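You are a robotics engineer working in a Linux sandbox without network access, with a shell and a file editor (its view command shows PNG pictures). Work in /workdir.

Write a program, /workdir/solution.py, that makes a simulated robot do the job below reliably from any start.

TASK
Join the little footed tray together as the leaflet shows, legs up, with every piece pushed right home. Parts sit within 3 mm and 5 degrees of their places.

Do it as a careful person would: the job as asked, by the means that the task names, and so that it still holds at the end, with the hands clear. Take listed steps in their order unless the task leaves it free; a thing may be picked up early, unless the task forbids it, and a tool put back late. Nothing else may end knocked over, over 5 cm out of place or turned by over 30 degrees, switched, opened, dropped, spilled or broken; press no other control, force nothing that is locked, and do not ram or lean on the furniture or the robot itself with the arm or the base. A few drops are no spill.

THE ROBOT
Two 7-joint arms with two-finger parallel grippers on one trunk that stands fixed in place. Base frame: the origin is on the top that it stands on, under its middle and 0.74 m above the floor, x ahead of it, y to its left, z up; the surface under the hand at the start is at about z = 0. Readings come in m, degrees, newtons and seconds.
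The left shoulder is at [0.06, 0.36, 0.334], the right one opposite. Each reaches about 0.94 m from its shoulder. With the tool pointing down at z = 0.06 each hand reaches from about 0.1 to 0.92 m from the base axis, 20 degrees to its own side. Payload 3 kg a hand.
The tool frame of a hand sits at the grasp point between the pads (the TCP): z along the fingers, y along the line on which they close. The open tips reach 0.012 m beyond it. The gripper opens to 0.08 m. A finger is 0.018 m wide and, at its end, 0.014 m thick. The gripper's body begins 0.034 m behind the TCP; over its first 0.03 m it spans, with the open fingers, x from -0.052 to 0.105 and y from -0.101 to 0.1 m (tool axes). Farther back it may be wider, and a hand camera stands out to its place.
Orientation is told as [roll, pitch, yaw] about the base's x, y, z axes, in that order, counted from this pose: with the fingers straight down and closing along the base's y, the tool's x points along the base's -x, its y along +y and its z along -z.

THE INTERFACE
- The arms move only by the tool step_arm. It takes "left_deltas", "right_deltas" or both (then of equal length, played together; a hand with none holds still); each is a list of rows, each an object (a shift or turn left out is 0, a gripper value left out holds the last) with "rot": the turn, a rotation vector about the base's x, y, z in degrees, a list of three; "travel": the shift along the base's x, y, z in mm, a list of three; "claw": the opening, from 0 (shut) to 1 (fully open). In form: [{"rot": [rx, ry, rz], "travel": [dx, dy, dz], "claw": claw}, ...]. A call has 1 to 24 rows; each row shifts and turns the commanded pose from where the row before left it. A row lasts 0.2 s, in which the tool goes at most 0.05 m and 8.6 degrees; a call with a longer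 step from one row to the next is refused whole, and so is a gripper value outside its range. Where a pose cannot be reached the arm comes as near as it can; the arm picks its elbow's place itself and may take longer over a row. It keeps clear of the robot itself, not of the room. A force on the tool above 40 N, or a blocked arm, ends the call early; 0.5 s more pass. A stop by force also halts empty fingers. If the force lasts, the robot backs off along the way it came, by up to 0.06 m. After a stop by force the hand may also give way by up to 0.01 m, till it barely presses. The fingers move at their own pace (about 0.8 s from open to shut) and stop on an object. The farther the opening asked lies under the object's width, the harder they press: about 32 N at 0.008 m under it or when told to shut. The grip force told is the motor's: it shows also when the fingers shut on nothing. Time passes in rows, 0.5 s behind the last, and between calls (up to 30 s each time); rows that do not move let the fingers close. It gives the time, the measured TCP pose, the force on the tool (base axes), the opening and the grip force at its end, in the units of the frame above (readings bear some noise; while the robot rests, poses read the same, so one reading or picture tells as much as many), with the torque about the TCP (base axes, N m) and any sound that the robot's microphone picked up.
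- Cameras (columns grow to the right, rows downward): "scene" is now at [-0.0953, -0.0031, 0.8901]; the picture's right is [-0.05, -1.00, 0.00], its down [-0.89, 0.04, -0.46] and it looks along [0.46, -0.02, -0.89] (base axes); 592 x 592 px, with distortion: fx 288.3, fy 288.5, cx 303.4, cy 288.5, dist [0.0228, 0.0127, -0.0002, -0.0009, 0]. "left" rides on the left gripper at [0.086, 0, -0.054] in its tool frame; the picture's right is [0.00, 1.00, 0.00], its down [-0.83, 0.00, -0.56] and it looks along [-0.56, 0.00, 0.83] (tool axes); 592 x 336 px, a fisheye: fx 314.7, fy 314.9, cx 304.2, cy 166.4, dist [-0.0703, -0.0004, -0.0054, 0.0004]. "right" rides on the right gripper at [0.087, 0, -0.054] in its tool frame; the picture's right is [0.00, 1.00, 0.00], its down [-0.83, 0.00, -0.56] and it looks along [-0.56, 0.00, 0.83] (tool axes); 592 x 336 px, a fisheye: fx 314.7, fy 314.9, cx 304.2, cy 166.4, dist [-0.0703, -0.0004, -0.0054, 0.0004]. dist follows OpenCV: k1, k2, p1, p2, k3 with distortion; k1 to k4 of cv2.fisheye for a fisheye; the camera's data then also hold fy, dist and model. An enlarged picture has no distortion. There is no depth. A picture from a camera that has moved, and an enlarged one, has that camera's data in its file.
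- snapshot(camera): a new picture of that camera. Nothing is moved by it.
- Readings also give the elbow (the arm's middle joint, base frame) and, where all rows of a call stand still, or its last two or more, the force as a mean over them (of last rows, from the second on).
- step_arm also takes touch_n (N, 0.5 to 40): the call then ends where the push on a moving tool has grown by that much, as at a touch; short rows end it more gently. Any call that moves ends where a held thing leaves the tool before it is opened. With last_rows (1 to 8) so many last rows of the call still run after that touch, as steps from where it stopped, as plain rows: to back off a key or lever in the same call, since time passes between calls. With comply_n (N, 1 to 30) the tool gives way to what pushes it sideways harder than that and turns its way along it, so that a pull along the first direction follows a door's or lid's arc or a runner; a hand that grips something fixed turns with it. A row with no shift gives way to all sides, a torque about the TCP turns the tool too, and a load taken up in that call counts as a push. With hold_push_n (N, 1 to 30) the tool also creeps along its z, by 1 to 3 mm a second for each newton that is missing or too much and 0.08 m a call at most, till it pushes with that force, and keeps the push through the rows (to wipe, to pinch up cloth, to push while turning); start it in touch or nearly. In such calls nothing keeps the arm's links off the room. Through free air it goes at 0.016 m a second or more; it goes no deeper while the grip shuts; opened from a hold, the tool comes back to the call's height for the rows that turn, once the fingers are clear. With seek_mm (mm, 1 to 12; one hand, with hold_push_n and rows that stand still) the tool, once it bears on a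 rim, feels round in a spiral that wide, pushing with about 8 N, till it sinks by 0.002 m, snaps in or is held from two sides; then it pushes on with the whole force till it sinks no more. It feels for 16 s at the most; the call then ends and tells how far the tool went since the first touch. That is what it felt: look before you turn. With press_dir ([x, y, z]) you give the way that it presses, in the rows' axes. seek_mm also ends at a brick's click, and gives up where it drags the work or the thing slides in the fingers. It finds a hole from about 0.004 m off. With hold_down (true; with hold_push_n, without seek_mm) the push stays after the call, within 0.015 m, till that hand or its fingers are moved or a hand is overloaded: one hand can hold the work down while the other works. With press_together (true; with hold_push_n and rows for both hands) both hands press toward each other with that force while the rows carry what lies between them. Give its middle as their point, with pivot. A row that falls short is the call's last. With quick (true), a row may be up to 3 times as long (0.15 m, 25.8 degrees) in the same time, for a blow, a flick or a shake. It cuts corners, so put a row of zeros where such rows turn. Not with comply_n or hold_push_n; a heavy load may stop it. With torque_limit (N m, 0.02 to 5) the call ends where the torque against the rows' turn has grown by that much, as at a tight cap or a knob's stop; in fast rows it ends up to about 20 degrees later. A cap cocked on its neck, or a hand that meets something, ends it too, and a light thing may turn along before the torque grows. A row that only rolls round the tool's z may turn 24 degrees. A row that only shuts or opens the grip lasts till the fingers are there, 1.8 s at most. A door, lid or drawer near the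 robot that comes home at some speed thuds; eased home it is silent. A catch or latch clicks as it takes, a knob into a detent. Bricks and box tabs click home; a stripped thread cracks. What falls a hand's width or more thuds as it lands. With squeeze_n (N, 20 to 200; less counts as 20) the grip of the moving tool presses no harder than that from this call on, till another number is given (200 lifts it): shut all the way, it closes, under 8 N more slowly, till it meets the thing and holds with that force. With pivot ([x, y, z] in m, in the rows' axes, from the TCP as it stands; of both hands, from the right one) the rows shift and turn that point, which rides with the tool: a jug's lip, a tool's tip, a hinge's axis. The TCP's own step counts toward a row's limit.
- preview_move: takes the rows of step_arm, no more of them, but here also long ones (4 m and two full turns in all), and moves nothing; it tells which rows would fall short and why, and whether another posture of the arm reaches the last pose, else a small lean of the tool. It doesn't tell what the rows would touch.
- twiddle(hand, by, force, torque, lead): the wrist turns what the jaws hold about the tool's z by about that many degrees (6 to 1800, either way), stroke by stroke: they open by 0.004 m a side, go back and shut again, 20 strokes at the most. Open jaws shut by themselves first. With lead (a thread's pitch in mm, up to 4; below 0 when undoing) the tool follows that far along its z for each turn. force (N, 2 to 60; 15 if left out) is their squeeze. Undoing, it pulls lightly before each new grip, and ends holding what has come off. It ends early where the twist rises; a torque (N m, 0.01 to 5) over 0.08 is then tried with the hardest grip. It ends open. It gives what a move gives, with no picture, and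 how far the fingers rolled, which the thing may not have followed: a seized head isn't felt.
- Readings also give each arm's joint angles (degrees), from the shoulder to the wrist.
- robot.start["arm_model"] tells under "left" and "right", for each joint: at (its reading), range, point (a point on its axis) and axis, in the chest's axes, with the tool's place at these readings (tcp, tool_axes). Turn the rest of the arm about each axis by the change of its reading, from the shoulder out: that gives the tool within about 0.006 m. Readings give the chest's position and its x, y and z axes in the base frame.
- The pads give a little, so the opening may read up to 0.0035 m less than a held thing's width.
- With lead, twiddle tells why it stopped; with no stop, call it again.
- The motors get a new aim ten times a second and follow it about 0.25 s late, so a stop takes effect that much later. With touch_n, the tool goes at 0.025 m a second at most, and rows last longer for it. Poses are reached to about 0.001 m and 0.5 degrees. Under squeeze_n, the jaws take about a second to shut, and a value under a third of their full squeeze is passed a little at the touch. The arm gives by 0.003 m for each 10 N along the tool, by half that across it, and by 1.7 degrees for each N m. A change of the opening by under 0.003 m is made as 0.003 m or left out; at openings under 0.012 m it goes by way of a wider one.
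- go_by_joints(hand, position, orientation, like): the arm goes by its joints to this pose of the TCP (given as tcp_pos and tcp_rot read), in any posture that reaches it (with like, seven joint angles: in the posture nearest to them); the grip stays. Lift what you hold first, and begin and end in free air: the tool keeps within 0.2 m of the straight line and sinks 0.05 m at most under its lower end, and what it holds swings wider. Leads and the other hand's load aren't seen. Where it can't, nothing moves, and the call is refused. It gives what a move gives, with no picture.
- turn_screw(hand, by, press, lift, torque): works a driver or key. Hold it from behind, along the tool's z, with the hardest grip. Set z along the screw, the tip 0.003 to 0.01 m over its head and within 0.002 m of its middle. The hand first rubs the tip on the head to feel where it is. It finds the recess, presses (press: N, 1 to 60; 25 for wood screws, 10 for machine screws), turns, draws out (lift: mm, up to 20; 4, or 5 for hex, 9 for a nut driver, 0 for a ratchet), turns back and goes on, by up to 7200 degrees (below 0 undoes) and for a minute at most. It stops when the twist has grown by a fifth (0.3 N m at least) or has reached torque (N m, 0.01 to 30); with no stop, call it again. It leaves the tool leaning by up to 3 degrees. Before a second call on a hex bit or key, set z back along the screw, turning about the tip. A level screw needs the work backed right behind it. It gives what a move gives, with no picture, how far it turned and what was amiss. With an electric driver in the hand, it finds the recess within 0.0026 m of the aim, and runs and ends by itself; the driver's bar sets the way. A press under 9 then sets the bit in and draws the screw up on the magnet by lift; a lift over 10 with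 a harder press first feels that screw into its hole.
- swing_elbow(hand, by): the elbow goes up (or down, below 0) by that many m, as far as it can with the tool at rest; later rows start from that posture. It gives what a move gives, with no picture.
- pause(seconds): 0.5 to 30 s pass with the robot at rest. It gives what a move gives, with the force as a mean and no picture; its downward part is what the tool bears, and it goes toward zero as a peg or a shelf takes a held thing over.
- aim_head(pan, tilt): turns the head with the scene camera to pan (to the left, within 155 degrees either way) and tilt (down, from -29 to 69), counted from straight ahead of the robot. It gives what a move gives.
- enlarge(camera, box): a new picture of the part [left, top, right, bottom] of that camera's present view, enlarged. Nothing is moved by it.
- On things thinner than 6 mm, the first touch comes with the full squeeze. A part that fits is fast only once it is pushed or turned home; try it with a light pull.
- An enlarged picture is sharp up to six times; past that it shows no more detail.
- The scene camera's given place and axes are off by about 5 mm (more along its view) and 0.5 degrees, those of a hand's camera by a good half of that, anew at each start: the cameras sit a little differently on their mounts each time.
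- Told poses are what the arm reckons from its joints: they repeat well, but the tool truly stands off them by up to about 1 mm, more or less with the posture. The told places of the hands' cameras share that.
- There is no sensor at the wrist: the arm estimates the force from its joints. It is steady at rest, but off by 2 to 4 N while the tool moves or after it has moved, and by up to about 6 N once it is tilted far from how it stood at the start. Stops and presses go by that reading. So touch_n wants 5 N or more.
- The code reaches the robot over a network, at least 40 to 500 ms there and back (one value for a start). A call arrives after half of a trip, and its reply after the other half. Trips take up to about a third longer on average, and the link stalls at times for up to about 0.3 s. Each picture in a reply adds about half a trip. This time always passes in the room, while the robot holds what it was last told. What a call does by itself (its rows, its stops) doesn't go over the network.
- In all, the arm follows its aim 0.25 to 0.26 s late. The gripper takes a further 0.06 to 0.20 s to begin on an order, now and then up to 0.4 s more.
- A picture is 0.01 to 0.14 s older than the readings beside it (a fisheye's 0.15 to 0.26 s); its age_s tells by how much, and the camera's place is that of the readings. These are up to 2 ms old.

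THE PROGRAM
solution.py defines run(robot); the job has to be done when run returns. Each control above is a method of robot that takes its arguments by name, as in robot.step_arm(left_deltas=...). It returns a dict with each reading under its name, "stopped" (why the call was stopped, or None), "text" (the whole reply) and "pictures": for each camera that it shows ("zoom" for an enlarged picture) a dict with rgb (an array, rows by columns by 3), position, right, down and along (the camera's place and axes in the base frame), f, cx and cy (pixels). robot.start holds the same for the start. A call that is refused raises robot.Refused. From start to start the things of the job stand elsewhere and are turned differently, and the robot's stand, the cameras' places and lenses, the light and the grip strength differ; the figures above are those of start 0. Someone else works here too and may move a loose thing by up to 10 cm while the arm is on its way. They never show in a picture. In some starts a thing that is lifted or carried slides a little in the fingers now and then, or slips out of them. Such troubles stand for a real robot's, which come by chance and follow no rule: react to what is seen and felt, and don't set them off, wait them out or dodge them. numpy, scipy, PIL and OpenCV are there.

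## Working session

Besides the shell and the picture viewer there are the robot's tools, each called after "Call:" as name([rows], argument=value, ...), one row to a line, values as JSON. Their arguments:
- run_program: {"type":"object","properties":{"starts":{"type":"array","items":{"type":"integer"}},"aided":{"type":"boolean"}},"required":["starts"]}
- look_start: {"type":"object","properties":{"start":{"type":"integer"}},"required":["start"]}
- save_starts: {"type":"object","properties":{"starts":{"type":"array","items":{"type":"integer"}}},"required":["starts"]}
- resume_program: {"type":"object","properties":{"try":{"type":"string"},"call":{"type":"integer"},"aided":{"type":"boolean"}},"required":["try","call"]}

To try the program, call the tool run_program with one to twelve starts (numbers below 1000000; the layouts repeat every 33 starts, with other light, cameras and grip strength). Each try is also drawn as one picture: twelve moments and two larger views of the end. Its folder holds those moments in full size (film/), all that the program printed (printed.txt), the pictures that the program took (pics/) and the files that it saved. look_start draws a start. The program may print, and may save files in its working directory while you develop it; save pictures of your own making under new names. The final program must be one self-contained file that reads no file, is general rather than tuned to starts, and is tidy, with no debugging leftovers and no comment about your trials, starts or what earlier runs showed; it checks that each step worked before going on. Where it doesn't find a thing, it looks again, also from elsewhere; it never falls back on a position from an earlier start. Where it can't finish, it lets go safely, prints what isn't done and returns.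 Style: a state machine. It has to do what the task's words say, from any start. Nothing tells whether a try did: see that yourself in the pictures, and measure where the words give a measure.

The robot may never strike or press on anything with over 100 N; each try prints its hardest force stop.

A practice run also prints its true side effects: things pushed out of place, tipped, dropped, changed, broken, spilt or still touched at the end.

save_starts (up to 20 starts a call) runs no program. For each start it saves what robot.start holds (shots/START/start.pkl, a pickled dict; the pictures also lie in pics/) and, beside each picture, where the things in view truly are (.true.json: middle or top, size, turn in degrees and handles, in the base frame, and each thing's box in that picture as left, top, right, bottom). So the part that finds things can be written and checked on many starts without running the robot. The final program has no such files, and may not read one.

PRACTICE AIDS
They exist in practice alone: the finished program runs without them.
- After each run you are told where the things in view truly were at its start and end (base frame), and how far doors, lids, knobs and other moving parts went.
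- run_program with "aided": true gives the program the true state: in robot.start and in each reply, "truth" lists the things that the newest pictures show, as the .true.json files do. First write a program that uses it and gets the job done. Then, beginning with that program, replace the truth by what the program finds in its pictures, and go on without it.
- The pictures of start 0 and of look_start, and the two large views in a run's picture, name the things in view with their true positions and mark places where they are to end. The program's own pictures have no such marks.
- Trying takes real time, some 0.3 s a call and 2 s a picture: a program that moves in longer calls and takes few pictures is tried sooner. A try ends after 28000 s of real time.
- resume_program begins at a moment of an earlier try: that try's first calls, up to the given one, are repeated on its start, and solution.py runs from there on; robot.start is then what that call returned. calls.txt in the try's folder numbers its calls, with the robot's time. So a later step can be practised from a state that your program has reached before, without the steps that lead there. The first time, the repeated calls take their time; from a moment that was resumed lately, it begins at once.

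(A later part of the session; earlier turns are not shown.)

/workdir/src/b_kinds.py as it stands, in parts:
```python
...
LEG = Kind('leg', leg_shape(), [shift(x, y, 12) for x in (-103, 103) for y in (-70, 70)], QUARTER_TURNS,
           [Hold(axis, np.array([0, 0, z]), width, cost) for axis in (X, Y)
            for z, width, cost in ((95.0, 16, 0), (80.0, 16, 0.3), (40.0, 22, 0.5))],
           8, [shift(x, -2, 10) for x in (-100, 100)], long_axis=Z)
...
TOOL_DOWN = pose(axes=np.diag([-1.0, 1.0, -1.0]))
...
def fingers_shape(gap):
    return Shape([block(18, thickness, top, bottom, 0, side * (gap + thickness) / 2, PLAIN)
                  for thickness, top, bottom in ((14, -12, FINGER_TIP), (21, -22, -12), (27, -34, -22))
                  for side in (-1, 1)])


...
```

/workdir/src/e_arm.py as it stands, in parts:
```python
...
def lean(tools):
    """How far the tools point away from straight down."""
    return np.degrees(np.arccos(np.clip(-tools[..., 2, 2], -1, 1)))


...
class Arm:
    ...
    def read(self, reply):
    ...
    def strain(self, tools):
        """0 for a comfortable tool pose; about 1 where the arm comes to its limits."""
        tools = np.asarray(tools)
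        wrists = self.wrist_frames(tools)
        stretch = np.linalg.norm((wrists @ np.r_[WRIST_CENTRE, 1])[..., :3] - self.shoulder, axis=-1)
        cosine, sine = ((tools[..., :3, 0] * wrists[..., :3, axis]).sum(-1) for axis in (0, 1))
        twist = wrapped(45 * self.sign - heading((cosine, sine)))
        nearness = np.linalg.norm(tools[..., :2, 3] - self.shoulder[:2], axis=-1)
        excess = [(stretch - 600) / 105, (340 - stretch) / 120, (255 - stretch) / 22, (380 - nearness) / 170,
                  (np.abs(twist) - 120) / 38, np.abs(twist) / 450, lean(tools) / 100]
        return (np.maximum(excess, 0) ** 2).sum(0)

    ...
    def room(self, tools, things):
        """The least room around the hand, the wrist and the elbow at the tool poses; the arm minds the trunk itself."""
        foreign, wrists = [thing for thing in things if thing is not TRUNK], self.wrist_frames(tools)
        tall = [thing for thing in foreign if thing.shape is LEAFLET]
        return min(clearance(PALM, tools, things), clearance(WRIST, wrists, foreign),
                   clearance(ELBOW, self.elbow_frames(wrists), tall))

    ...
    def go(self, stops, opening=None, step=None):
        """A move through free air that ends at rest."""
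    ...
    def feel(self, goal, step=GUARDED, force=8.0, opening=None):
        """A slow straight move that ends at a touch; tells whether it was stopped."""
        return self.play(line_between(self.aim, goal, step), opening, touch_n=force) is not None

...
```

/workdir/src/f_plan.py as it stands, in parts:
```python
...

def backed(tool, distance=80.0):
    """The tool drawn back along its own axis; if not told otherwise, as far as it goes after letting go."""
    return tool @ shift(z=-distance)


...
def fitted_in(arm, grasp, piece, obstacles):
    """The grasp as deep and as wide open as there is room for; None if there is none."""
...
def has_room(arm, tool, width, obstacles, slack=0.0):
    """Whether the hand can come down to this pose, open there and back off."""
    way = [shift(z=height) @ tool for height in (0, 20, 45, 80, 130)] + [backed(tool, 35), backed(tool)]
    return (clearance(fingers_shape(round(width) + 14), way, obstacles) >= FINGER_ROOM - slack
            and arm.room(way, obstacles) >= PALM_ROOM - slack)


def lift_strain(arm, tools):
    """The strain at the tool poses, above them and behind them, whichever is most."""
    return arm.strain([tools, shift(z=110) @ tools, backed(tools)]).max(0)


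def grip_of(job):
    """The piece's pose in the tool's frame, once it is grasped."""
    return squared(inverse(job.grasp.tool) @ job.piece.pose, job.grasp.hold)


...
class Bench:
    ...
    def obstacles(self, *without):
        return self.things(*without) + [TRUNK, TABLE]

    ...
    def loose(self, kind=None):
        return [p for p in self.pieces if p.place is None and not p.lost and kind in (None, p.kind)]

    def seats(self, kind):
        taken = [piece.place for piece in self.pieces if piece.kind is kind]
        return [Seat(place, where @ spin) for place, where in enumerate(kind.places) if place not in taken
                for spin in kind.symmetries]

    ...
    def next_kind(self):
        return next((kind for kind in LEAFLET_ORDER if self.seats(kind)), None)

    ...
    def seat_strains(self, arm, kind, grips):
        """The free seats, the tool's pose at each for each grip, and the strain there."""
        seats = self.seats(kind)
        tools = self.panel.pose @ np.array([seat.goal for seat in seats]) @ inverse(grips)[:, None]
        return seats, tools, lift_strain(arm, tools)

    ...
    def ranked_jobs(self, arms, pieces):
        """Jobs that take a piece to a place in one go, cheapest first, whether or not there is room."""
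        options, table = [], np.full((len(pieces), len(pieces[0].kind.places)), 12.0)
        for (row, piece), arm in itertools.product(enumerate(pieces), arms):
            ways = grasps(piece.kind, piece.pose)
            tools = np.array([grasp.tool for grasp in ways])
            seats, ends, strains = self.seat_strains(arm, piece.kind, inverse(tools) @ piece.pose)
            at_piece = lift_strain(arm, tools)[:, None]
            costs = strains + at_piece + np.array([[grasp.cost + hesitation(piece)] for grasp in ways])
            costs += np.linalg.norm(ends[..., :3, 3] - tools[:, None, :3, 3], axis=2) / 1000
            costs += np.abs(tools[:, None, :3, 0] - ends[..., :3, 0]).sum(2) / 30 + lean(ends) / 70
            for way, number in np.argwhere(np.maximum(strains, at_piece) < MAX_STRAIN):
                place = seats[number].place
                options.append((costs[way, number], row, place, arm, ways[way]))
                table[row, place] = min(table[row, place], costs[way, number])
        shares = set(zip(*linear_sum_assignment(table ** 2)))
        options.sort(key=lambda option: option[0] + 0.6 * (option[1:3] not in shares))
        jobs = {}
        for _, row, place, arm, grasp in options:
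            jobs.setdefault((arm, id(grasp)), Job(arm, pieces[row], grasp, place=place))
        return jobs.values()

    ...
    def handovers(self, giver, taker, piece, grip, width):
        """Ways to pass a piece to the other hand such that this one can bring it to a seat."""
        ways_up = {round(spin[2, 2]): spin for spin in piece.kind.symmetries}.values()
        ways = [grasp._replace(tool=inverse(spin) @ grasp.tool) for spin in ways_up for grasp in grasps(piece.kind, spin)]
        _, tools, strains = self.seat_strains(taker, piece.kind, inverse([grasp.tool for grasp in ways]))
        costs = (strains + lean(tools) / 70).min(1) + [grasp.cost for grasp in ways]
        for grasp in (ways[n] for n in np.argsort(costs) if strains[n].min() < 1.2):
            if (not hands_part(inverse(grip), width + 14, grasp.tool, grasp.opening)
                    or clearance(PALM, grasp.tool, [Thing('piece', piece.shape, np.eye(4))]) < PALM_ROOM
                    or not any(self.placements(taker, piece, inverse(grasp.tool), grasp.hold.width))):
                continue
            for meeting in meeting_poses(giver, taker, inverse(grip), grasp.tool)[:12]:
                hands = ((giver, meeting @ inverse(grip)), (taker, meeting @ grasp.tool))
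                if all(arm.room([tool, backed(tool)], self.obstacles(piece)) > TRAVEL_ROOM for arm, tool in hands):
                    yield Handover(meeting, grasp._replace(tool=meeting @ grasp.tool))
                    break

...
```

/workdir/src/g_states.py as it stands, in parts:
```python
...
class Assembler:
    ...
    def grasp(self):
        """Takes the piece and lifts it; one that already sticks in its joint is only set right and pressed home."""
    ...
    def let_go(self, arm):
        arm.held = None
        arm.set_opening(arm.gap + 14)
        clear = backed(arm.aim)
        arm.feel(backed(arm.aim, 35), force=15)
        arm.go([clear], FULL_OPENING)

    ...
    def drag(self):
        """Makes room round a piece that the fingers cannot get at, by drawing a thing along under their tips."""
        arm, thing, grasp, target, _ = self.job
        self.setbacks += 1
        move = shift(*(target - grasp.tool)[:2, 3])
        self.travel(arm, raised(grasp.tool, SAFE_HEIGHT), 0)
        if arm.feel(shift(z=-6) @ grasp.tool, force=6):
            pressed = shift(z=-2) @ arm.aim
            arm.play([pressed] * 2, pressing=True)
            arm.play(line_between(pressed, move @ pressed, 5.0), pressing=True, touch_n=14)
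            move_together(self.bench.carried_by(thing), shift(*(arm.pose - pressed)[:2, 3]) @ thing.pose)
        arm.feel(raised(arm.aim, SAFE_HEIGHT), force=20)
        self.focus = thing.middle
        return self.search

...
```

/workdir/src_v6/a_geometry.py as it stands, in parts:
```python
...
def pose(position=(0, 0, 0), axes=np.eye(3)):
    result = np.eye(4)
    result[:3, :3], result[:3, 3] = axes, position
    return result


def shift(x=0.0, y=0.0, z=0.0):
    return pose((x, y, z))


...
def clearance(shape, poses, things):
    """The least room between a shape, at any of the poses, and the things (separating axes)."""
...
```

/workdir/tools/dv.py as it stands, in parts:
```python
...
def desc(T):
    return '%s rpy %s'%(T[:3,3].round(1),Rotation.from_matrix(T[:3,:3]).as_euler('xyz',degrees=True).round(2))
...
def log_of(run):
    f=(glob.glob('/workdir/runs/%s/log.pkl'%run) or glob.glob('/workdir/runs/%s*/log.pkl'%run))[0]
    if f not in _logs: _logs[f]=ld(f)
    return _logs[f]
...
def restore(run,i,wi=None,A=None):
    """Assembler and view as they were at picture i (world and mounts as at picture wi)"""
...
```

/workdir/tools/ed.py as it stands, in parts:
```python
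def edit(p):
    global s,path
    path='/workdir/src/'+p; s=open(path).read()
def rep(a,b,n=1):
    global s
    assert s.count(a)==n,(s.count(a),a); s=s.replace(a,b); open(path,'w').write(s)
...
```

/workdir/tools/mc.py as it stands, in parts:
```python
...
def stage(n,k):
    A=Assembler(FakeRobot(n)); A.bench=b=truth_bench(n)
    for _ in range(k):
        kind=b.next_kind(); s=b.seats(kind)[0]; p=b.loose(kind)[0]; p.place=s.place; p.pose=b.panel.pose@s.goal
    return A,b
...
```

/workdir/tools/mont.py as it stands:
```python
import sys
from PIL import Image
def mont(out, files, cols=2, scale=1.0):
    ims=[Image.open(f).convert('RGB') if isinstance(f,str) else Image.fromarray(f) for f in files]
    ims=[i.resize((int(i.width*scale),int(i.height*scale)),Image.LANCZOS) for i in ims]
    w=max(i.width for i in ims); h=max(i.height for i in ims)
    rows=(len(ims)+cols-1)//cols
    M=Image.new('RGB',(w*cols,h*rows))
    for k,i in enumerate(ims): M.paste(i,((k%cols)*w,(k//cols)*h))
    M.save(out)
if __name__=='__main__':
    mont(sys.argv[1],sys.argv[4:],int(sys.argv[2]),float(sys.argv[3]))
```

View /workdir/runs/029_start57/film.png

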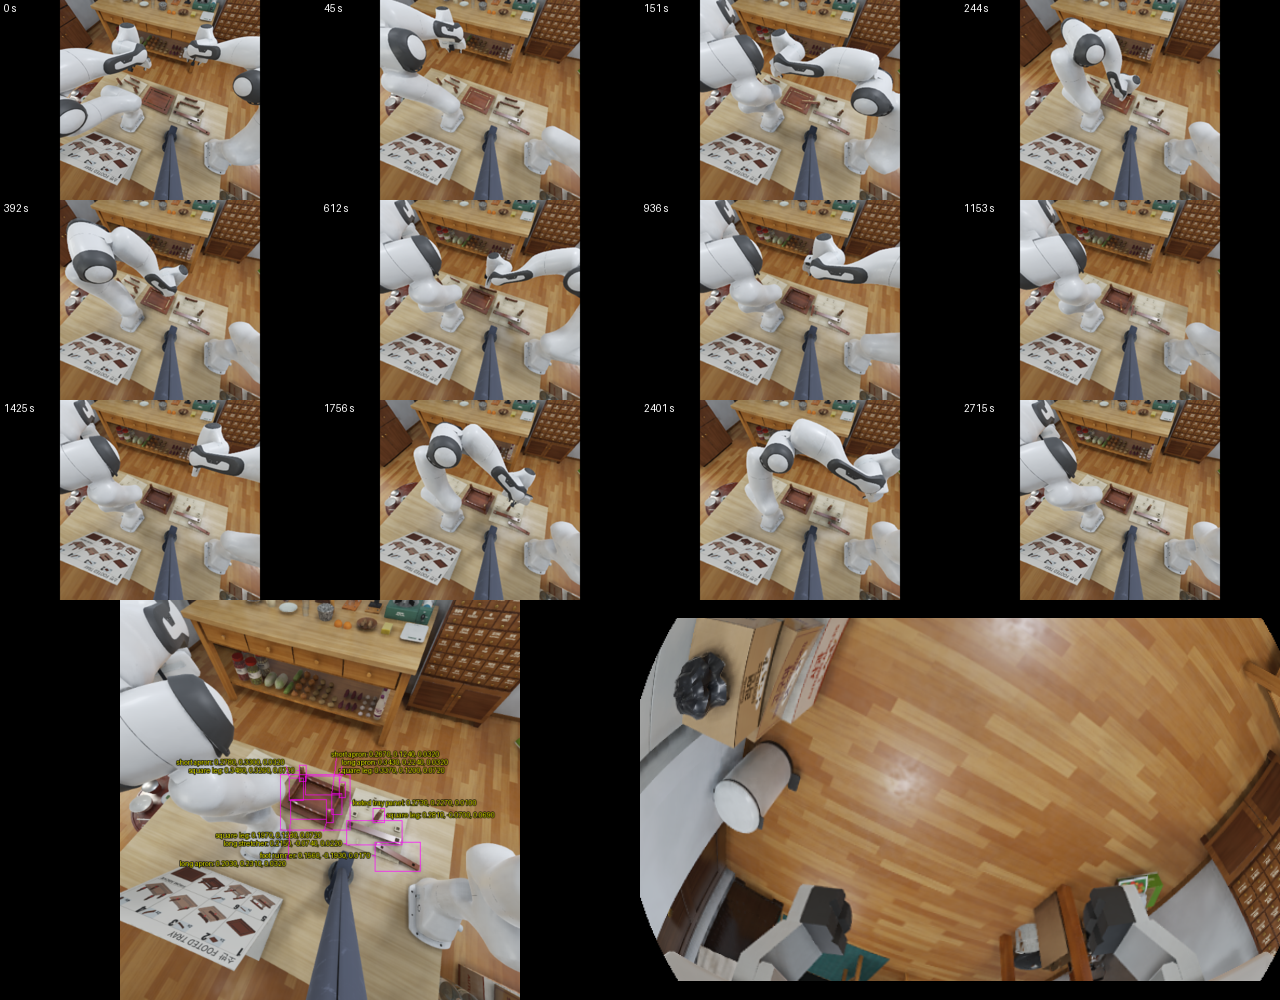

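```bash
cd /workdir && awk 'NR>1186' runs/029_start57/log.txt | grep -n "Setback\|DROP\|Joined\|^\[drag\|^\[set_down\|^\[hand_over\|^\[approach\|unreach\|preview\| N " | cut -c1-260 | sed 's/array//g; s/  */ /g' | head -48; grep -n "52 N\|force" runs/029_start57/log.txt | head -3 | cut -c1-300
```

```text
3:[drag] t=1215 cpu=133 left leg cost 0.00 open 0 place None
6: l [216.2 58.2 42.6] [ -0.2 -0.1 -111.3] F[-1.6 -0.6 0.4] gap 0.0 j[25 14 26] stops so far: 1, the hardest at 52 N | stopped in row 10 (left hand): the force on the tool passed its limit at 52 N (the readings are from after the stop); the commanded
97:[approach] t=1313 cpu=141 left leg cost 0.50 open 42 place None
108:[hand_over] t=1330 cpu=141 
125: preview: right hand would fall short: row 6, 7 (row 6: the arm would meet the other arm; short by 0.026 m and 7.0 degrees; no clear posture reaches the last pose from here; it does with the tool turned by [14.
126: unreachable right [([652., 41., 260., 21., -49., 24.]), ([709., 78., 260., 15., 2., 99.]), ([709., 78., 155., 15., 2., 99.]), ([709., 78., 107., 15., 2., 99.])] [0.3 0.2 0.1 0.1]
127:[hand_over] t=1363 cpu=142 
128:[set_down] t=1363 cpu=142 
131: r [270.1 -64.9 103.2] [ -0.2 -14.9 -170. ] F[-0.6 0.9 0.2] gap 16.0 j[21 3 31] stops so far: 1, the hardest at 52 N | stopped in row 19 (right hand): the force on the tool changed by as much as was asked; the commanded pose now lies on the row's l
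174: preview: right hand would fall short: row 7 (row 7: the arm would meet the other arm; short by 0.034 m and 2.0 degrees; no clear posture reaches the last pose from here; it does with the tool turned by [26.0, 
175: unreachable right [([532., 79., 320., 0., 0., -49.])] [0.]
217: preview: right hand would fall short: row 12, 13 (row 12: the arm would meet the other arm; short by 0.023 m and 1.0 degrees; no clear posture reaches the last pose from here; it does with the tool turned by [
218: unreachable right [([376., 53., 171., 10., 11., 138.]), ([363., 54., 103., 10., 11., 136.]), ([363., 54., 220., 10., 11., 136.]), ([709., 78., 220., 15., 2., 99.]), ([709., 78., 107., 15., 2., 99.])] [0.1 0.1 
219: preview: right hand would fall short: row 10, 11 (row 10: the arm would meet the other arm; short by 0.064 m and 11.0 degrees; no clear posture reaches the last pose from here; it does with the tool turned by 
220: unreachable right [([363., 54., 173., 0., 0., 46.]), ([363., 54., 103., 0., 0., 46.]), ([363., 54., 220., 0., 0., 46.]), ([709., 78., 220., 0., 0., 99.]), ([709., 78., 107., 0., 0., 99.])] [0.3 0.3 
221: preview: right hand would fall short: row 12, 13 (row 12: the arm would meet the other arm; short by 0.055 m and 21.0 degrees; no clear posture reaches the last pose from here; it does with the tool turned by 
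222: unreachable right [([363., 54., 173., 0., 0., -44.]), ([363., 54., 103., 0., 0., -44.]), ([363., 54., 220., 0., 0., -44.]), ([709., 78., 220., 0., 0., 99.]), ([709., 78., 107., 0., 0., 99.])] [0.3 0.3 
223: preview: right hand would fall short: row 12, 13 (row 12: the arm would meet the other arm; short by 0.063 m and 2.0 degrees; no clear posture reaches the last pose from here; it does with the tool turned by [
224: unreachable right [([363., 54., 173., 0., 0., 136.]), ([363., 54., 103., 0., 0., 136.]), ([363., 54., 220., 0., 0., 136.]), ([709., 78., 220., 0., 0., 99.]), ([709., 78., 107., 0., 0., 99.])] [0.3 0.3 
225: preview: right hand would fall short: row 13, 14 (row 13: the arm would meet the other arm; short by 0.054 m and 14.0 degrees; another posture of the arm reaches the last pose)
226: unreachable right [([401., 60., 155., -29., 34., 40.]), ([363., 54., 103., -32., 31., 46.]), ([363., 54., 220., -32., 31., 46.]), ([709., 78., 220., 45., 7., -81.]), ([709., 78., 107., 45., 7., -81.])] [0.2 0.2 
227: preview: right hand would fall short: row 10, 11 (row 10: the arm would meet the other arm; short by 0.029 m and 1.0 degrees; another posture of the arm reaches the last pose)
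228: unreachable right [([402., 49., 155., 28., 35., -39.]), ([363., 54., 103., 31., 32., -44.]), ([363., 54., 220., 31., 32., -44.]), ([709., 78., 220., 45., 7., -81.]), ([709., 78., 107., 45., 7., -81.])] [0.2 0.2 
229: preview: right hand would fall short: row 10, 11 (row 10: the arm would meet the other arm; short by 0.02 m and 4.0 degrees; no clear posture reaches the last pose from here; it does with the tool turned by [1
230: unreachable right [([350., 52., 171., 11., -10., 48.]), ([363., 54., 103., 11., -10., 46.]), ([363., 54., 220., 11., -10., 46.]), ([709., 78., 220., 15., 2., 99.]), ([709., 78., 107., 15., 2., 99.])] [2.1 0.9 
231: preview: right hand would fall short: row 14 (row 14: the arm would meet the other arm; short by 0.109 m and 0.0 degrees; no clear posture reaches the last pose from here; it does with the tool turned by [14.0
232: unreachable right [([350., 57., 171., -11., -10., -46.]), ([363., 54., 103., -10., -11., -44.]), ([363., 54., 220., -10., -11., -44.]), ([709., 78., 220., 15., 2., 99.]), ([709., 78., 107., 15., 2., 99.])] [2.3 1. 
233: preview: right hand would fall short: row 14, 15, 16, 17, 18, 19, 20, 21 (row 14: joint 2, 7 at its end (1 is at the shoulder); short by 0.007 m and 5.0 degrees; no clear posture reaches the last pose from her
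234: unreachable right [([376., 56., 171., -10., 11., 224.]), ([ 363., 54., 103., -11., 10., -134.]), ([ 363., 54., 220., -11., 10., -134.]), ([709., 78., 220., 15., 2., 99.]), ([709., 78., 107., 15., 2., 99.]
235: preview: right hand would fall short: row 14, 15 (row 14: the arm would meet the other arm; short by 0.052 m and 30.0 degrees; no clear posture reaches the last pose from here; it does with the tool turned by 
236: unreachable right [([ 363., 54., 173., 0., 0., -134.]), ([ 363., 54., 103., 0., 0., -134.]), ([ 363., 54., 220., 0., 0., -134.]), ([709., 78., 220., 0., 0., 99.]), ([709., 78., 107., 0., 0.,
237:[approach] t=1446 cpu=150 right leg cost 0.20 open 36 place None
248:[hand_over] t=1464 cpu=150 
249:[set_down] t=1464 cpu=150 
251: r [269.9 -61. 140.7] [ -0.1 30.1 100. ] F[-0.2 1.6 -0.8] gap 8.5 j[-6 8 68] stops so far: 1, the hardest at 52 N | stopped in row 10 (right hand): the force on the tool changed by as much as was asked; the commanded pose now lies on the row's lin
296: preview: right hand would fall short: row 7 (row 7: the arm would meet the other arm; short by 0.029 m and 2.0 degrees; no clear posture reaches the last pose from here; it does with the tool turned by [13.0, 
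297: unreachable right [([532., 79., 320., 0., 0., -49.])] [0.]
339: preview: right hand would fall short: row 12, 13 (row 12: the arm would meet the other arm; short by 0.02 m and 1.0 degrees; no clear posture reaches the last pose from here; it does with the tool turned by [1
340: unreachable right [([375., 52., 171., 10., 12., 140.]), ([361., 54., 103., 10., 11., 138.]), ([361., 54., 220., 10., 11., 138.]), ([709., 78., 220., 15., 2., 99.]), ([709., 78., 107., 15., 2., 99.])] [0.1 0.1 
341: preview: right hand would fall short: row 12, 13 (row 12: the arm would meet the other arm; short by 0.064 m and 23.0 degrees; no clear posture reaches the last pose from here; it does with the tool turned by 
342: unreachable right [([361., 54., 173., 0., 0., -42.]), ([361., 54., 103., 0., 0., -42.]), ([361., 54., 220., 0., 0., -42.]), ([709., 78., 220., 0., -0., 99.]), ([709., 78., 107., 0., -0., 99.])] [0.3 0.3 
343: preview: right hand would fall short: row 12, 13 (row 12: the arm would meet the other arm; short by 0.076 m and 3.0 degrees; no clear posture reaches the last pose from here; it does with the tool turned by [
344: unreachable right [([361., 54., 173., 0., 0., 138.]), ([361., 54., 103., 0., 0., 138.]), ([361., 54., 220., 0., 0., 138.]), ([709., 78., 220., -0., -0., 99.]), ([709., 78., 107., -0., -0., 99.])] [0.3 0.4 
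345: preview: right hand would fall short: row 10, 11 (row 10: the arm would meet the other arm; short by 0.071 m and 12.0 degrees; no clear posture reaches the last pose from here; it does with the tool turned by 
346: unreachable right [([361., 54., 173., 0., 0., 48.]), ([361., 54., 103., 0., 0., 48.]), ([361., 54., 220., 0., 0., 48.]), ([709., 78., 220., 0., 0., 99.]), ([709., 78., 107., 0., 0., 99.])] [0.3 0.3 
347: preview: right hand would fall short: row 13, 14 (row 13: the arm would meet the other arm; short by 0.059 m and 16.0 degrees; another posture of the arm reaches the last pose)
348: unreachable right [([398., 60., 155., -30., 33., 43.]), ([361., 54., 103., -34., 30., 48.]), ([361., 54., 220., -34., 30., 48.]), ([709., 78., 220., 44., 7., -81.]), ([709., 78., 107., 44., 7., -81.])] [0.2 0.2 
349: preview: right hand would fall short: row 10, 11 (row 10: the arm would meet the other arm; short by 0.051 m and 2.0 degrees; another posture of the arm reaches the last pose)
211:    l [340.  192.1  41.3] [  0.4  19.9 -93.3] F[-2.5 -0.8  0.6] gap 8.2 j[11 13 20] stopped in row 5 (left hand): the force on the tool changed by as much as was asked; the commanded pose now lies on the row's line, as far along as the tool got
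233:    l [339.6 191.8  41.1] [  0.3  20.  -93.4] F[-1.3  0.8  2.2] gap 8.2 j[10 13 21] stopped in row 5 (left hand): the force on the tool changed by as much as was asked; the commanded pose now lies on the row's line, as far along as the tool got
331:    l [339.5 197.5  38.2] [ -0.1  19.2 -93.4] F[-1.7  0.   0.6] gap 8.2 j[27 12  4] stopped in row 7 (left hand): the force on the tool changed by as much as was asked; the commanded pose now lies on the row's line, as far along as the tool got
```

```bash
cd /workdir && grep -A14 "leg cost.*place 0" runs/024_start24/log.txt | grep -v "track\|pic" | cut -c1-150; grep "approach.*leg" runs/024_start24/log.txt runs/022_start24/log.txt
```

```text
[approach] t=376 cpu=27 left leg cost 0.00 open 36 place 0
[grasp] t=385 cpu=27 
    l [ 273.6 -170.1  174.9] [  0.2  -0.3 -88.4] F[ 0.5  0.3 -0.3] gap 36.6 j[16 27 54] 
    l [ 273.1 -170.   104.4] [  0.2  -0.2 -88.4] F[0.  0.9 0.8] gap 36.6 j[22 35 46] 
    l [ 273.  -170.   104.5] [  0.2  -0.2 -88.4] F[0.  0.9 0.5] gap 15.8 j[22 35 46] 
    l [ 272.7 -170.1  124.9] [  0.1  -0.2 -88.4] F[ 0.4 -0.2 -0.7] gap 15.8 j[20 32 49] 
[carry] t=394 cpu=27 
[line_up] t=398 cpu=27 
runs/024_start24/log.txt:[approach] t=330 cpu=26 right leg cost 0.00 open 36 place 1
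runs/024_start24/log.txt:[approach] t=376 cpu=27 left leg cost 0.00 open 36 place 0
runs/024_start24/log.txt:[approach] t=424 cpu=28 left leg cost 0.20 open 36 place 2
runs/024_start24/log.txt:[approach] t=492 cpu=31 left leg cost 0.39 open 36 place 3
runs/022_start24/log.txt:[approach] t=354 cpu=26 right leg cost 0.00 open 36 place 1
runs/022_start24/log.txt:[approach] t=401 cpu=27 left leg cost 0.00 open 36 place 0
runs/022_start24/log.txt:[approach] t=448 cpu=29 left leg cost 0.20 open 36 place 2
runs/022_start24/log.txt:[approach] t=491 cpu=31 left leg cost 0.39 open 36 place 3
```

```bash
cd /workdir && awk '/approach.*leg/{f=1} /approach.*stretcher/{f=0} f' runs/024_start24/log.txt | grep -A2 "^\[insert\|^\[approach\|^\[grasp" | grep -v "track\|pic\|off \|^--" | cut -c1-130; sed -n 1189,1196p runs/029_start57/log.txt | cut -c1-420;  awk 'NR>1420' runs/029_start57/log.txt | grep "Setback\|^\[set_down\|^\[hand_over\|^\[approach\|unreachable left" | cut -c1-200| sed 's/array//g; s/  */ /g' | head -30
```

```text
[approach] t=330 cpu=26 right leg cost 0.00 open 36 place 1
[grasp] t=338 cpu=26 
    r [267.6  29.6 174.8] [ 0.3 -0.1 91.4] F[0.5 0.1 2.1] gap 35.6 j[ 7 -4 55] 
    r [268.5  29.4 104.5] [ 0.3 -0.1 91.4] F[-0.2  0.7  2.3] gap 35.6 j[10 14 48] 
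[insert] t=350 cpu=26 
    r [193.9 124.5 154.4] [ 0.1 -0.1 87.2] F[0.4 0.7 2.1] gap 15.8 j[16 17 57] 
[approach] t=376 cpu=27 left leg cost 0.00 open 36 place 0
[grasp] t=385 cpu=27 
    l [ 273.6 -170.1  174.9] [  0.2  -0.3 -88.4] F[ 0.5  0.3 -0.3] gap 36.6 j[16 27 54] 
    l [ 273.1 -170.   104.4] [  0.2  -0.2 -88.4] F[0.  0.9 0.8] gap 36.6 j[22 35 46] 
[insert] t=399 cpu=27 
    l [338.4 117.9 155.3] [ -0.1  -0.4 -92.8] F[0.9 0.  0.6] gap 15.8 j[-10 -17  57] 
[approach] t=424 cpu=28 left leg cost 0.20 open 36 place 2
[grasp] t=431 cpu=29 
    l [323.1 643.4 165.1] [ 0.1 30.  -7.7] F[1.2 2.1 0.3] gap 35.6 j[-46   1   8] 
    l [287.5 647.8 104.3] [ 0.1 30.1 -7.7] F[1.1 1.7 0.9] gap 35.6 j[-48   7   5] 
[insert] t=445 cpu=29 
    l [350.9 328.8 155.1] [ 0.3 30.1 -2.8] F[0.3 1.6 1.2] gap 15.8 j[-24  -8  30] 
[insert] t=457 cpu=29 
    l [351.2 328.3 155. ] [ 0.3 30.1 -2.8] F[-0.5  1.   0.4] gap 15.8 j[-23  -8  30] 
[insert] t=469 cpu=30 
    l [349.2 328.9 155.1] [ 0.3 30.1 -2.8] F[ 0.9  1.9 -0.9] gap 15.8 j[-22  -8  29] 
[approach] t=492 cpu=31 left leg cost 0.39 open 36 place 3
[grasp] t=499 cpu=31 
    l [341.9 438.8 154.6] [ 0.3 57.9 -7.4] F[1.5 2.2 1.1] gap 36.3 j[-29  13  22] 
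    l [262.4 450.9 104.4] [ 0.4 57.9 -7.4] F[1.5 0.7 1.3] gap 36.3 j[-31  11  19] 
[insert] t=512 cpu=33 
    l [205.4 335.7 154.7] [ 0.4 57.9 -2.6] F[1.4 2.1 0.9] gap 15.8 j[-20  -8  27] 
[drag] t=1215 cpu=133 left leg cost 0.00 open 0 place None
    l [215.7  58.4 155.6] [   0.2    0.  -111.5] F[ 1.  -0.8  1.5] gap 0.0 j[ 26 -20  44] 
    l [216.   58.5 155.6] [   0.1    0.  -111.4] F[ 0.9 -0.8  1.4] gap 0.0 j[ 25 -20  44] 
    l [216.2  58.2  42.6] [  -0.2   -0.1 -111.3] F[-1.6 -0.6  0.4] gap 0.0 j[25 14 26] stops so far: 1, the hardest at 52 N | stopped in row 10 (left hand): the force on the tool passed its limit at 52 N (the readings are from after the stop); the commanded
    l [216.2  58.1  42.4] [  -0.1   -0.1 -111.3] F[-1.9  0.6  8.1] gap 0.0 j[25 15 26] stops so far: 1, the hardest at 52 N
    l [230.8  59.8  42.2] [  -0.1   -0.2 -111.4] F[-4.6 -1.   7.5] gap 0.0 j[23 15 26] stops so far: 1, the hardest at 52 N
    l [231.   60.3 154. ] [  -0.2   -0.1 -111.3] F[-0.7  0.  -2.5] gap 0.0 j[ 13 -22  55] stops so far: 1, the hardest at 52 N
[search] t=1240 cpu=133 
[approach] t=1446 cpu=150 right leg cost 0.20 open 36 place None
[hand_over] t=1464 cpu=150 
[set_down] t=1464 cpu=150 
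[approach] t=1547 cpu=162 left leg cost 0.00 open 36 place None
[hand_over] t=1566 cpu=162 
[set_down] t=1566 cpu=162 
[approach] t=1648 cpu=174 left leg cost 0.10 open 36 place None
[hand_over] t=1667 cpu=174 
[set_down] t=1667 cpu=174 
Setback: the left arm was stopped: stopped in row 5 (left hand): the held thing left the tool; the commanded pose is now the measured one.
[approach] t=1744 cpu=186 left leg cost 0.10 open 36 place None
[hand_over] t=1762 cpu=186 
[set_down] t=1762 cpu=186 
[approach] t=1845 cpu=197 left leg cost 0.00 open 36 place None
[hand_over] t=1864 cpu=197 
[set_down] t=1864 cpu=198 
[approach] t=1951 cpu=210 left leg cost 0.00 open 36 place None
[hand_over] t=1970 cpu=210 
[set_down] t=1970 cpu=210 
[approach] t=2050 cpu=223 right leg cost 0.00 open 36 place None
[hand_over] t=2069 cpu=223 
[set_down] t=2069 cpu=223 
[approach] t=2148 cpu=236 left leg cost 0.00 open 36 place None
[hand_over] t=2168 cpu=236 
[set_down] t=2168 cpu=236 
[approach] t=2241 cpu=243 left leg cost 0.10 open 36 place None
[hand_over] t=2261 cpu=243 
[set_down] t=2261 cpu=243 
[approach] t=2342 cpu=255 left leg cost 0.20 open 36 place None
[hand_over] t=2363 cpu=255 
```

```bash
cd /workdir && cat > t36.py <<'EOF'
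exec(open('/workdir/tools/dv.py').read())
L=log_of('029_start57'); n=len(L['pics'])-1
A,v=restore('029_start57',n); b=A.bench; arms=A.rig.arms
p=b.loose(LEG)[0]; print(desc(p.pose), [desc(b.panel.pose@s.goal) for s in b.seats(LEG)][:1])
js=[j for j in b.ranked_jobs(arms[:1],[p])]
print(len(js))
for j in js[:14]:
    g=fitted_in(j.arm,j.grasp,p,b.obstacles(p))
    seats,(tools,),(st,)=b.seat_strains(j.arm,LEG,[grip_of(j)]); k=np.argmin(st); T=tools[k]
    ob=b.obstacles(p)
    way=[shift(z=h)@T for h in (0,20,45,80,130)]
    print(desc(j.grasp.tool@TOOL_DOWN),'fit',bool(g),'strain %.2f %.2f'%(lift_strain(j.arm,j.grasp.tool),st[k]),'room',[round(j.arm.room([t],ob),1) for t in way+[backed(T,35),backed(T)]],round(clearance(fingers_shape(30),way+[backed(T,35),backed(T)],ob),1))
EOF
python t36.py
```

```text
[281.  -70.3   8.2] rpy [   0.19   -0.14 -109.85] ['[208.8 333.5  12.3] rpy [ -0.11   0.02 -93.21]']
24
[281.1 -70.1 103.2] rpy [   0.     58.   -109.85] fit True strain 0.35 2.38 room [np.float64(5.4), np.float64(22.4), np.float64(39.5), np.float64(51.3), np.float64(51.3), np.float64(6.7), np.float64(-3.6)] 41.4
[280.7 -70.2 103.2] rpy [ -0.    58.   -19.85] fit True strain 0.43 2.38 room [np.float64(5.2), np.float64(22.3), np.float64(39.5), np.float64(51.5), np.float64(51.5), np.float64(6.7), np.float64(-3.8)] 41.2
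[280.7 -70.2 103.2] rpy [  0.   -58.   160.15] fit True strain 0.44 2.54 room [np.float64(-26.0), np.float64(-19.7), np.float64(1.5), np.float64(7.8), np.float64(49.9), np.float64(-21.0), np.float64(-3.9)] 41.2
[280.7 -70.2 103.2] rpy [  0.    58.   160.15] fit False strain 0.62 2.39 room [np.float64(6.1), np.float64(23.1), np.float64(39.5), np.float64(50.7), np.float64(50.7), np.float64(6.8), np.float64(-2.9)] 41.8
[281.1 -70.2  88.2] rpy [   0.     58.   -109.85] fit False strain 0.36 2.37 room [np.float64(-7.4), np.float64(9.6), np.float64(30.9), np.float64(51.3), np.float64(51.3), np.float64(-3.1), np.float64(-16.4)] 26.8
[281.1 -70.1 103.2] rpy [   0.    -58.   -109.85] fit False strain 0.52 2.55 room [np.float64(-25.6), np.float64(-19.3), np.float64(2.3), np.float64(7.8), np.float64(50.2), np.float64(-21.5), np.float64(-4.0)] 41.8
[280.8 -70.2  88.2] rpy [ -0.    58.   -19.85] fit True strain 0.43 2.37 room [np.float64(-7.5), np.float64(9.5), np.float64(30.8), np.float64(51.4), np.float64(51.4), np.float64(-3.1), np.float64(-16.5)] 26.8
[280.8 -70.2  88.2] rpy [  0.   -58.   160.15] fit False strain 0.44 2.53 room [np.float64(-33.9), np.float64(-27.6), np.float64(-12.2), np.float64(4.8), np.float64(37.1), np.float64(-24.6), np.float64(-3.9)] 26.8
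[280.8 -70.2  88.2] rpy [  0.    58.   160.15] fit False strain 0.58 2.38 room [np.float64(-6.6), np.float64(10.4), np.float64(31.5), np.float64(50.6), np.float64(50.6), np.float64(-2.6), np.float64(-15.6)] 26.8
[281.1 -70.2  48.2] rpy [   0.     58.   -109.85] fit False strain 0.37 2.41 room [np.float64(-41.3), np.float64(-24.3), np.float64(-3.1), np.float64(26.7), np.float64(51.2), np.float64(-24.2), np.float64(-26.0)] -10.4
[281.1 -70.2  88.2] rpy [   0.    -58.   -109.85] fit False strain 0.49 2.53 room [np.float64(-33.6), np.float64(-27.2), np.float64(-11.6), np.float64(4.5), np.float64(37.5), np.float64(-24.6), np.float64(-4.0)] 26.8
[280.9 -70.3  48.2] rpy [ -0.    58.   -19.85] fit True strain 0.45 2.41 room [np.float64(-41.5), np.float64(-24.5), np.float64(-3.2), np.float64(26.6), np.float64(51.4), np.float64(-24.2), np.float64(-26.0)] -10.4
[281.1 -70.1 103.2] rpy [-0.   58.   70.15] fit False strain 1.01 2.39 room [np.float64(6.0), np.float64(22.9), np.float64(39.5), np.float64(50.8), np.float64(50.8), np.float64(6.7), np.float64(-3.0)] 41.8
[280.9 -70.3  48.2] rpy [  0.    58.   160.15] fit False strain 0.48 2.42 room [np.float64(-40.4), np.float64(-23.5), np.float64(-2.3), np.float64(27.3), np.float64(50.6), np.float64(-24.1), np.float64(-26.0)] -10.4
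```

```bash
cd /workdir && cat > /tmp/e1.py <<'EOF'
exec(open('/workdir/tools/ed.py').read())
edit('f_plan.py')
rep('''def backed(tool, distance=80.0):
    """The tool drawn back along its own axis; if not told otherwise, as far as it goes after letting go."""
    return tool @ shift(z=-distance)
''','''def backed(tool, distance):
    return tool @ shift(z=-distance)


def retreat(tool):
    """The two stops on the hand's way back after letting go."""
    return [backed(tool, 35), shift(z=15) @ backed(tool, 65)]
''')
rep("+ [backed(tool, 35), backed(tool)]","+ retreat(tool)")
rep("arm.strain([tools, shift(z=110) @ tools, backed(tools)])","arm.strain([tools, shift(z=110) @ tools, retreat(tools)[1]])")
rep("arm.room([tool, backed(tool)], self","arm.room([tool, backed(tool, 90)], self")
rep("if strains[n].min() < 1.2):","if strains[n].min() < strains.min() + 1.2):")
edit('g_states.py')
rep('''        clear = backed(arm.aim)
        arm.feel(backed(arm.aim, 35), force=15)
''','''        off, clear = retreat(arm.aim)
        arm.feel(off, force=15)
''')
rep('''        if arm.feel(shift(z=-6) @ grasp.tool, force=6):
''','''        if not arm.feel(shift(z=10) @ grasp.tool) and arm.feel(shift(z=-6) @ grasp.tool, step=2.0, force=6):
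''')
edit('e_arm.py')
rep('''        nearness = np.linalg.norm(tools[..., :2, 3] - self.shoulder[:2], axis=-1)
        excess = [(stretch - 600) / 105, (340 - stretch) / 120, (255 - stretch) / 22, (380 - nearness) / 170,
                  (np.abs(twist) - 120) / 38, np.abs(twist) / 450, lean(tools) / 100]
''','''        to_own, to_other = (np.linalg.norm(tools[..., :2, 3] - self.shoulder[:2] * (1, side), axis=-1)
                            for side in (1, -1))
        excess = [(stretch - 600) / 105, (340 - stretch) / 120, (255 - stretch) / 22, (380 - to_own) / 170,
                  (215 - to_other) / 35, (np.abs(twist) - 120) / 38, np.abs(twist) / 450, lean(tools) / 100]
''')
EOF
python /tmp/e1.py && sed -i 's/\[backed(T,35),backed(T)\]/retreat(T)/g; s/js\[:14\]/js[:3]/' t36.py && python t36.py | sed 's/np.float64//g' && python t19.py 24 23 0
```

```text
[281.  -70.3   8.2] rpy [   0.19   -0.14 -109.85] ['[208.8 333.5  12.3] rpy [ -0.11   0.02 -93.21]']
24
[281.1 -70.1 103.2] rpy [   0.     58.   -109.85] fit True strain 0.34 2.38 room [(5.4), (22.4), (39.5), (51.3), (51.3), (6.7), (9.1)] 41.8
[280.7 -70.2 103.2] rpy [ -0.    58.   -19.85] fit True strain 0.39 2.38 room [(5.2), (22.3), (39.5), (51.5), (51.5), (6.7), (9.0)] 41.8
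[280.7 -70.2 103.2] rpy [  0.   -58.   160.15] fit True strain 0.39 2.54 room [(-26.0), (-19.7), (1.5), (7.8), (49.9), (-21.0), (-16.1)] 41.8
24 r0.2 l1.1 r0.2 DETOURl0.1 r0.0 l0.3 r0.4 l2.4 r0.8 l0.6 l0.4 l0.9
23 l0.0 l0.2 l0.0 l0.6 l0.0 l0.0 l0.2 l1.2 l0.0 l0.0 l0.0 l0.0
0 r0.0 l0.0 r0.0 l0.0 l0.0 r0.0 r0.0 l0.0 r0.0 l0.0 l0.4 r0.5
```

```bash
cd /workdir && for r in 029_start54 029_start47 029_start56 022_start21; do echo $r; grep -A6 "approach.*leg" runs/$r/log.txt | grep "^    [lr] \[[12]" | awk '{print}' | cut -c1-100 | awk 'NR%2==0' ; grep -c "meet the other" runs/$r/log.txt; done
```

```text
029_start54
    r [287.1  13.2  14.4] [   1.6   -0.1 -148.1] F[0.4 1.1 1.5] gap 42.1 j[45 25  9] 
6
029_start47
2
029_start56
4
022_start21
0
```

```bash
cd /workdir && for r in 029_start54 029_start47 029_start56 022_start21; do echo $r; grep -A8 "approach.*leg" runs/$r/log.txt | grep -A2 "^\[grasp" | grep "^    [lr] \[" | cut -c1-100 | awk 'NR%2==0' ; grep -A1 "meet the other" runs/$r/log.txt | grep unreach | sed 's/array//g; s/  */ /g' | cut -c1-170 | head -3; done
```

```text
029_start54
    l [312.2 -95.4 104.2] [   0.     0.  -127.8] F[-0.1 -0.9 -0.3] gap 35.4 j[17 25 42] 
    l [621.9 207.1 104.2] [  0.3  -0.3 -52.2] F[-1.4  0.3 -0.2] gap 35.7 j[-12  29  27] 
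    r [328.1 -32.8  95.3] [-0.1  0.1 51.7] F[1.  1.2 1.5] gap 36.1 j[13 10 35] 
    l [780.5 328.5 104.9] [ -0.2  -0.2 -52.5] F[ 0.3  0.1 -0.4] gap 36.1 j[ 2 46  0] 
    l [ 187.6 -252.5  105.3] [  -0.2  -30.  -128. ] F[-1.4  0.6 -1.5] gap 36.1 j[34 38 42] 
    r [287.1  13.2  14.4] [   1.6   -0.1 -148.1] F[0.4 1.1 1.5] gap 42.1 j[45 25  9] 
    l [ 413.2 -104.9   22.7] [ -0.3  15.1 128.9] F[ 0.1 -0.4 -0.7] gap 41.6 j[35 38 12] 
 unreachable left [([ 644., -38., 415., 0., 0., -187.]), ([626., -78., 415., 0., 0., -50.]), ([626., -78., 175., 0., 0., -50.]), ([626., -78., 105., 0., 0., -50.]), ([626
 unreachable left [([ 644., -38., 415., 0., 0., -187.]), ([626., -78., 415., 0., 0., -50.]), ([626., -78., 175., 0., 0., -50.]), ([626., -78., 105., 0., 0., -50.]), ([626
 unreachable left [([625., -31., 415., 0., -0., -8.]), ([626., -78., 415., 0., 0., -50.]), ([626., -78., 175., 0., 0., -50.]), ([626., -78., 105., 0., 0., -50.]), ([626.,
029_start47
    l [667.4 188.5 104.5] [  0.3   0.1 -39.8] F[-1.4 -1.4 -0.8] gap 36.0 j[-10  36  27] 
    l [351.3 -89.2 104.8] [   0.3    0.1 -131.6] F[-2.7 -0.8 -1.4] gap 36.5 j[18 25 37] 
    l [ 218.8 -238.4  105.3] [   0.1    0.  -131.5] F[-1.  -0.3 -1.6] gap 36.2 j[45 35 31] 
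    l [795.4 342.8 104.9] [  0.2  -0.2 -39.4] F[-2.5 -1.5 -3.4] gap 35.8 j[-2 49  5] 
    l [305.  -46.1  43.4] [  -0.3   29.9 -132.2] F[-1.9 -0.6 -1.2] gap 35.6 j[44 29 21] 
    l [499.7 276.3  14.7] [-0.1 15.1 21.3] F[-1.  -1.1 -1.5] gap 41.8 j[13 27 -3] 
 unreachable left [([659., -27., 335., 0., 0., -14.]), ([517., -71., 335., 39., 22., -61.]), ([517., -71., 155., 39., 22., -61.]), ([473., -59., 44., 43., 13., -73.]), ([
 unreachable left [([659., -27., 335., 0., 0., -14.]), ([517., -71., 335., 39., 22., -61.]), ([517., -71., 155., 39., 22., -61.]), ([473., -59., 44., 43., 13., -73.]), ([
029_start56
    l [ 340.6 -108.8  104.3] [  -0.3    0.1 -134.1] F[-1.4 -0.9 -3.4] gap 35.3 j[48 22 10] 
    l [654.5 197.5 104.4] [  0.    0.  -40.8] F[ 0.7 -1.3 -0.9] gap 36.1 j[15 30  1] 
    l [785.8 348.4 104.5] [  0.1   0.1 -40.4] F[-0.2 -0.4 -1.8] gap 35.7 j[-11  48  15] 
    l [ 202.2 -252.6  103.8] [   0.2  -15.1 -134. ] F[ 0.2 -2.1 -2.3] gap 36.1 j[31 41 44] 
    r [ 390.5 -149.1   23.8] [ 0.2 44.9  2.5] F[ 1.9 -0.5  0.3] gap 36.5 j[-8 38 32] 
    l [315.1 -86.   43.2] [ -2.8 -14.7  10.3] F[-1.4 -0.4 -3. ] gap 29.3 j[47 27 11] 
    l [589.1 252.6  33.7] [ -1.2   0.2 -26.1] F[-0.2 -0.3  0. ] gap 41.8 j[ 5 31  6] 
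 unreachable left [([491., -49., 415., 0., 0., 94.]), ([630., -77., 415., 0., 0., -57.]), ([630., -77., 175., 0., 0., -57.]), ([630., -77., 105., 0., 0., -57.]), ([630., 
 unreachable left [([491., -49., 415., 0., 0., 94.]), ([630., -77., 415., 0., 0., -57.]), ([630., -77., 175., 0., 0., -57.]), ([630., -77., 105., 0., 0., -57.]), ([630., 
 unreachable left [([589., -25., 415., 0., 0., -15.]), ([630., -77., 415., 0., 0., -57.]), ([630., -77., 175., 0., 0., -57.]), ([630., -77., 105., 0., 0., -57.]), ([630.,
022_start21
    l [312.  -94.9 104.3] [   0.     0.2 -128. ] F[-0.1  1.5  0.7] gap 35.9 j[20 24 38] 
    l [621.6 207.6 105.2] [ -0.1   0.1 -52.2] F[ 0.7  0.8 -0.8] gap 35.7 j[-16  30  31] 
    l [780.5 329.7 104.9] [  0.    0.3 -52.4] F[-1.3  1.4  0.2] gap 35.5 j[-17  50  25] 
    l [ 188.2 -251.8  105. ] [   0.2  -29.9 -128.1] F[ 0.6  1.8 -0.2] gap 36.0 j[20 48 52] 
```

```bash
cd /workdir && cat > /tmp/e1.py <<'EOF'
exec(open('/workdir/tools/ed.py').read())
edit('e_arm.py')
rep('''        to_own, to_other = (np.linalg.norm(tools[..., :2, 3] - self.shoulder[:2] * (1, side), axis=-1)
                            for side in (1, -1))
''','''        to_own = np.linalg.norm(tools[..., :2, 3] - self.shoulder[:2], axis=-1)
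        to_other = np.linalg.norm((tools @ np.r_[-120 * Z, 1])[..., :2] - self.shoulder[:2] * (1, -1), axis=-1)
''')
rep("(215 - to_other) / 35","(215 - to_other) / 25")
edit('f_plan.py')
rep('''        options.sort(key=lambda option: option[0] + 0.6 * (option[1:3] not in shares))
''','''        hardships = np.maximum(table.min(0) - 1.5, 0)  # a hard place is best filled before its neighbours
        options.sort(key=lambda option: option[0] + 0.6 * (option[1:3] not in shares) - 3 * hardships[option[2]])
''')
EOF
python /tmp/e1.py && python t19.py 24 23 0 15
```

```text
24 r0.3 l1.1 r0.2 DETOURl0.1 l0.3 r0.0 r1.3 l0.4 r1.6 l1.0 l0.6 l0.8
23 l0.0 l0.2 l0.0 l0.6 l0.0 l0.0 l0.2 l0.1 l0.0 l0.0 l0.0 l0.0
0 r0.0 l0.0 r0.0 l0.0 l0.0 r0.0 r0.0 l0.0 r0.0 l0.0 l0.4 r0.5
15 r0.0 l0.0 l0.0 r0.0 r0.0 l0.0 r0.0 l0.0 r0.0 l0.6 l0.0 r0.0
```

```bash
cd /workdir && cat > t37.py <<'EOF'
import sys
exec(open('/workdir/tools/mc.py').read().split("if __name__=='__main__':\n  import")[0])
_l=linear_sum_assignment
def linear_sum_assignment(t): print(np.sqrt(t).min(0).round(2),end=' '); return _l(t)
for n in (24,23,0,15,26,2):
  print(n,end=': ')
  for k in (0,2,4,8,10):
    A,b=stage(n,k); b.ranked_jobs(A.rig.arms,b.loose(b.next_kind()))
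  print()
EOF
python t37.py
```

```text
24: [0.44 0.74] [0.31 0.65] [0.12 0.13 0.65 1.45] [1.46 1.83] [1.29 2.64] 
23: [0.35 0.38] [0.33 0.51] [0.15 0.17 0.11 0.17] [0.36 0.35] [0.32 0.34] 
0: [0.3  0.35] [0.35 0.35] [0.1  0.16 0.13 0.15] [0.32 0.32] [0.81 0.77] 
15: [0.36 0.33] [0.35 0.36] [0.15 0.17 0.15 0.13] [0.34 0.35] [0.37 0.39] 
26: [0.33 0.4 ] [0.38 0.32] [0.17 0.23 0.15 0.15] [0.34 0.41] [0.63 0.65] 
2: [0.34 0.37] [0.37 0.29] [0.17 0.2  0.15 0.12] [0.35 0.37] [0.33 0.43] 
```

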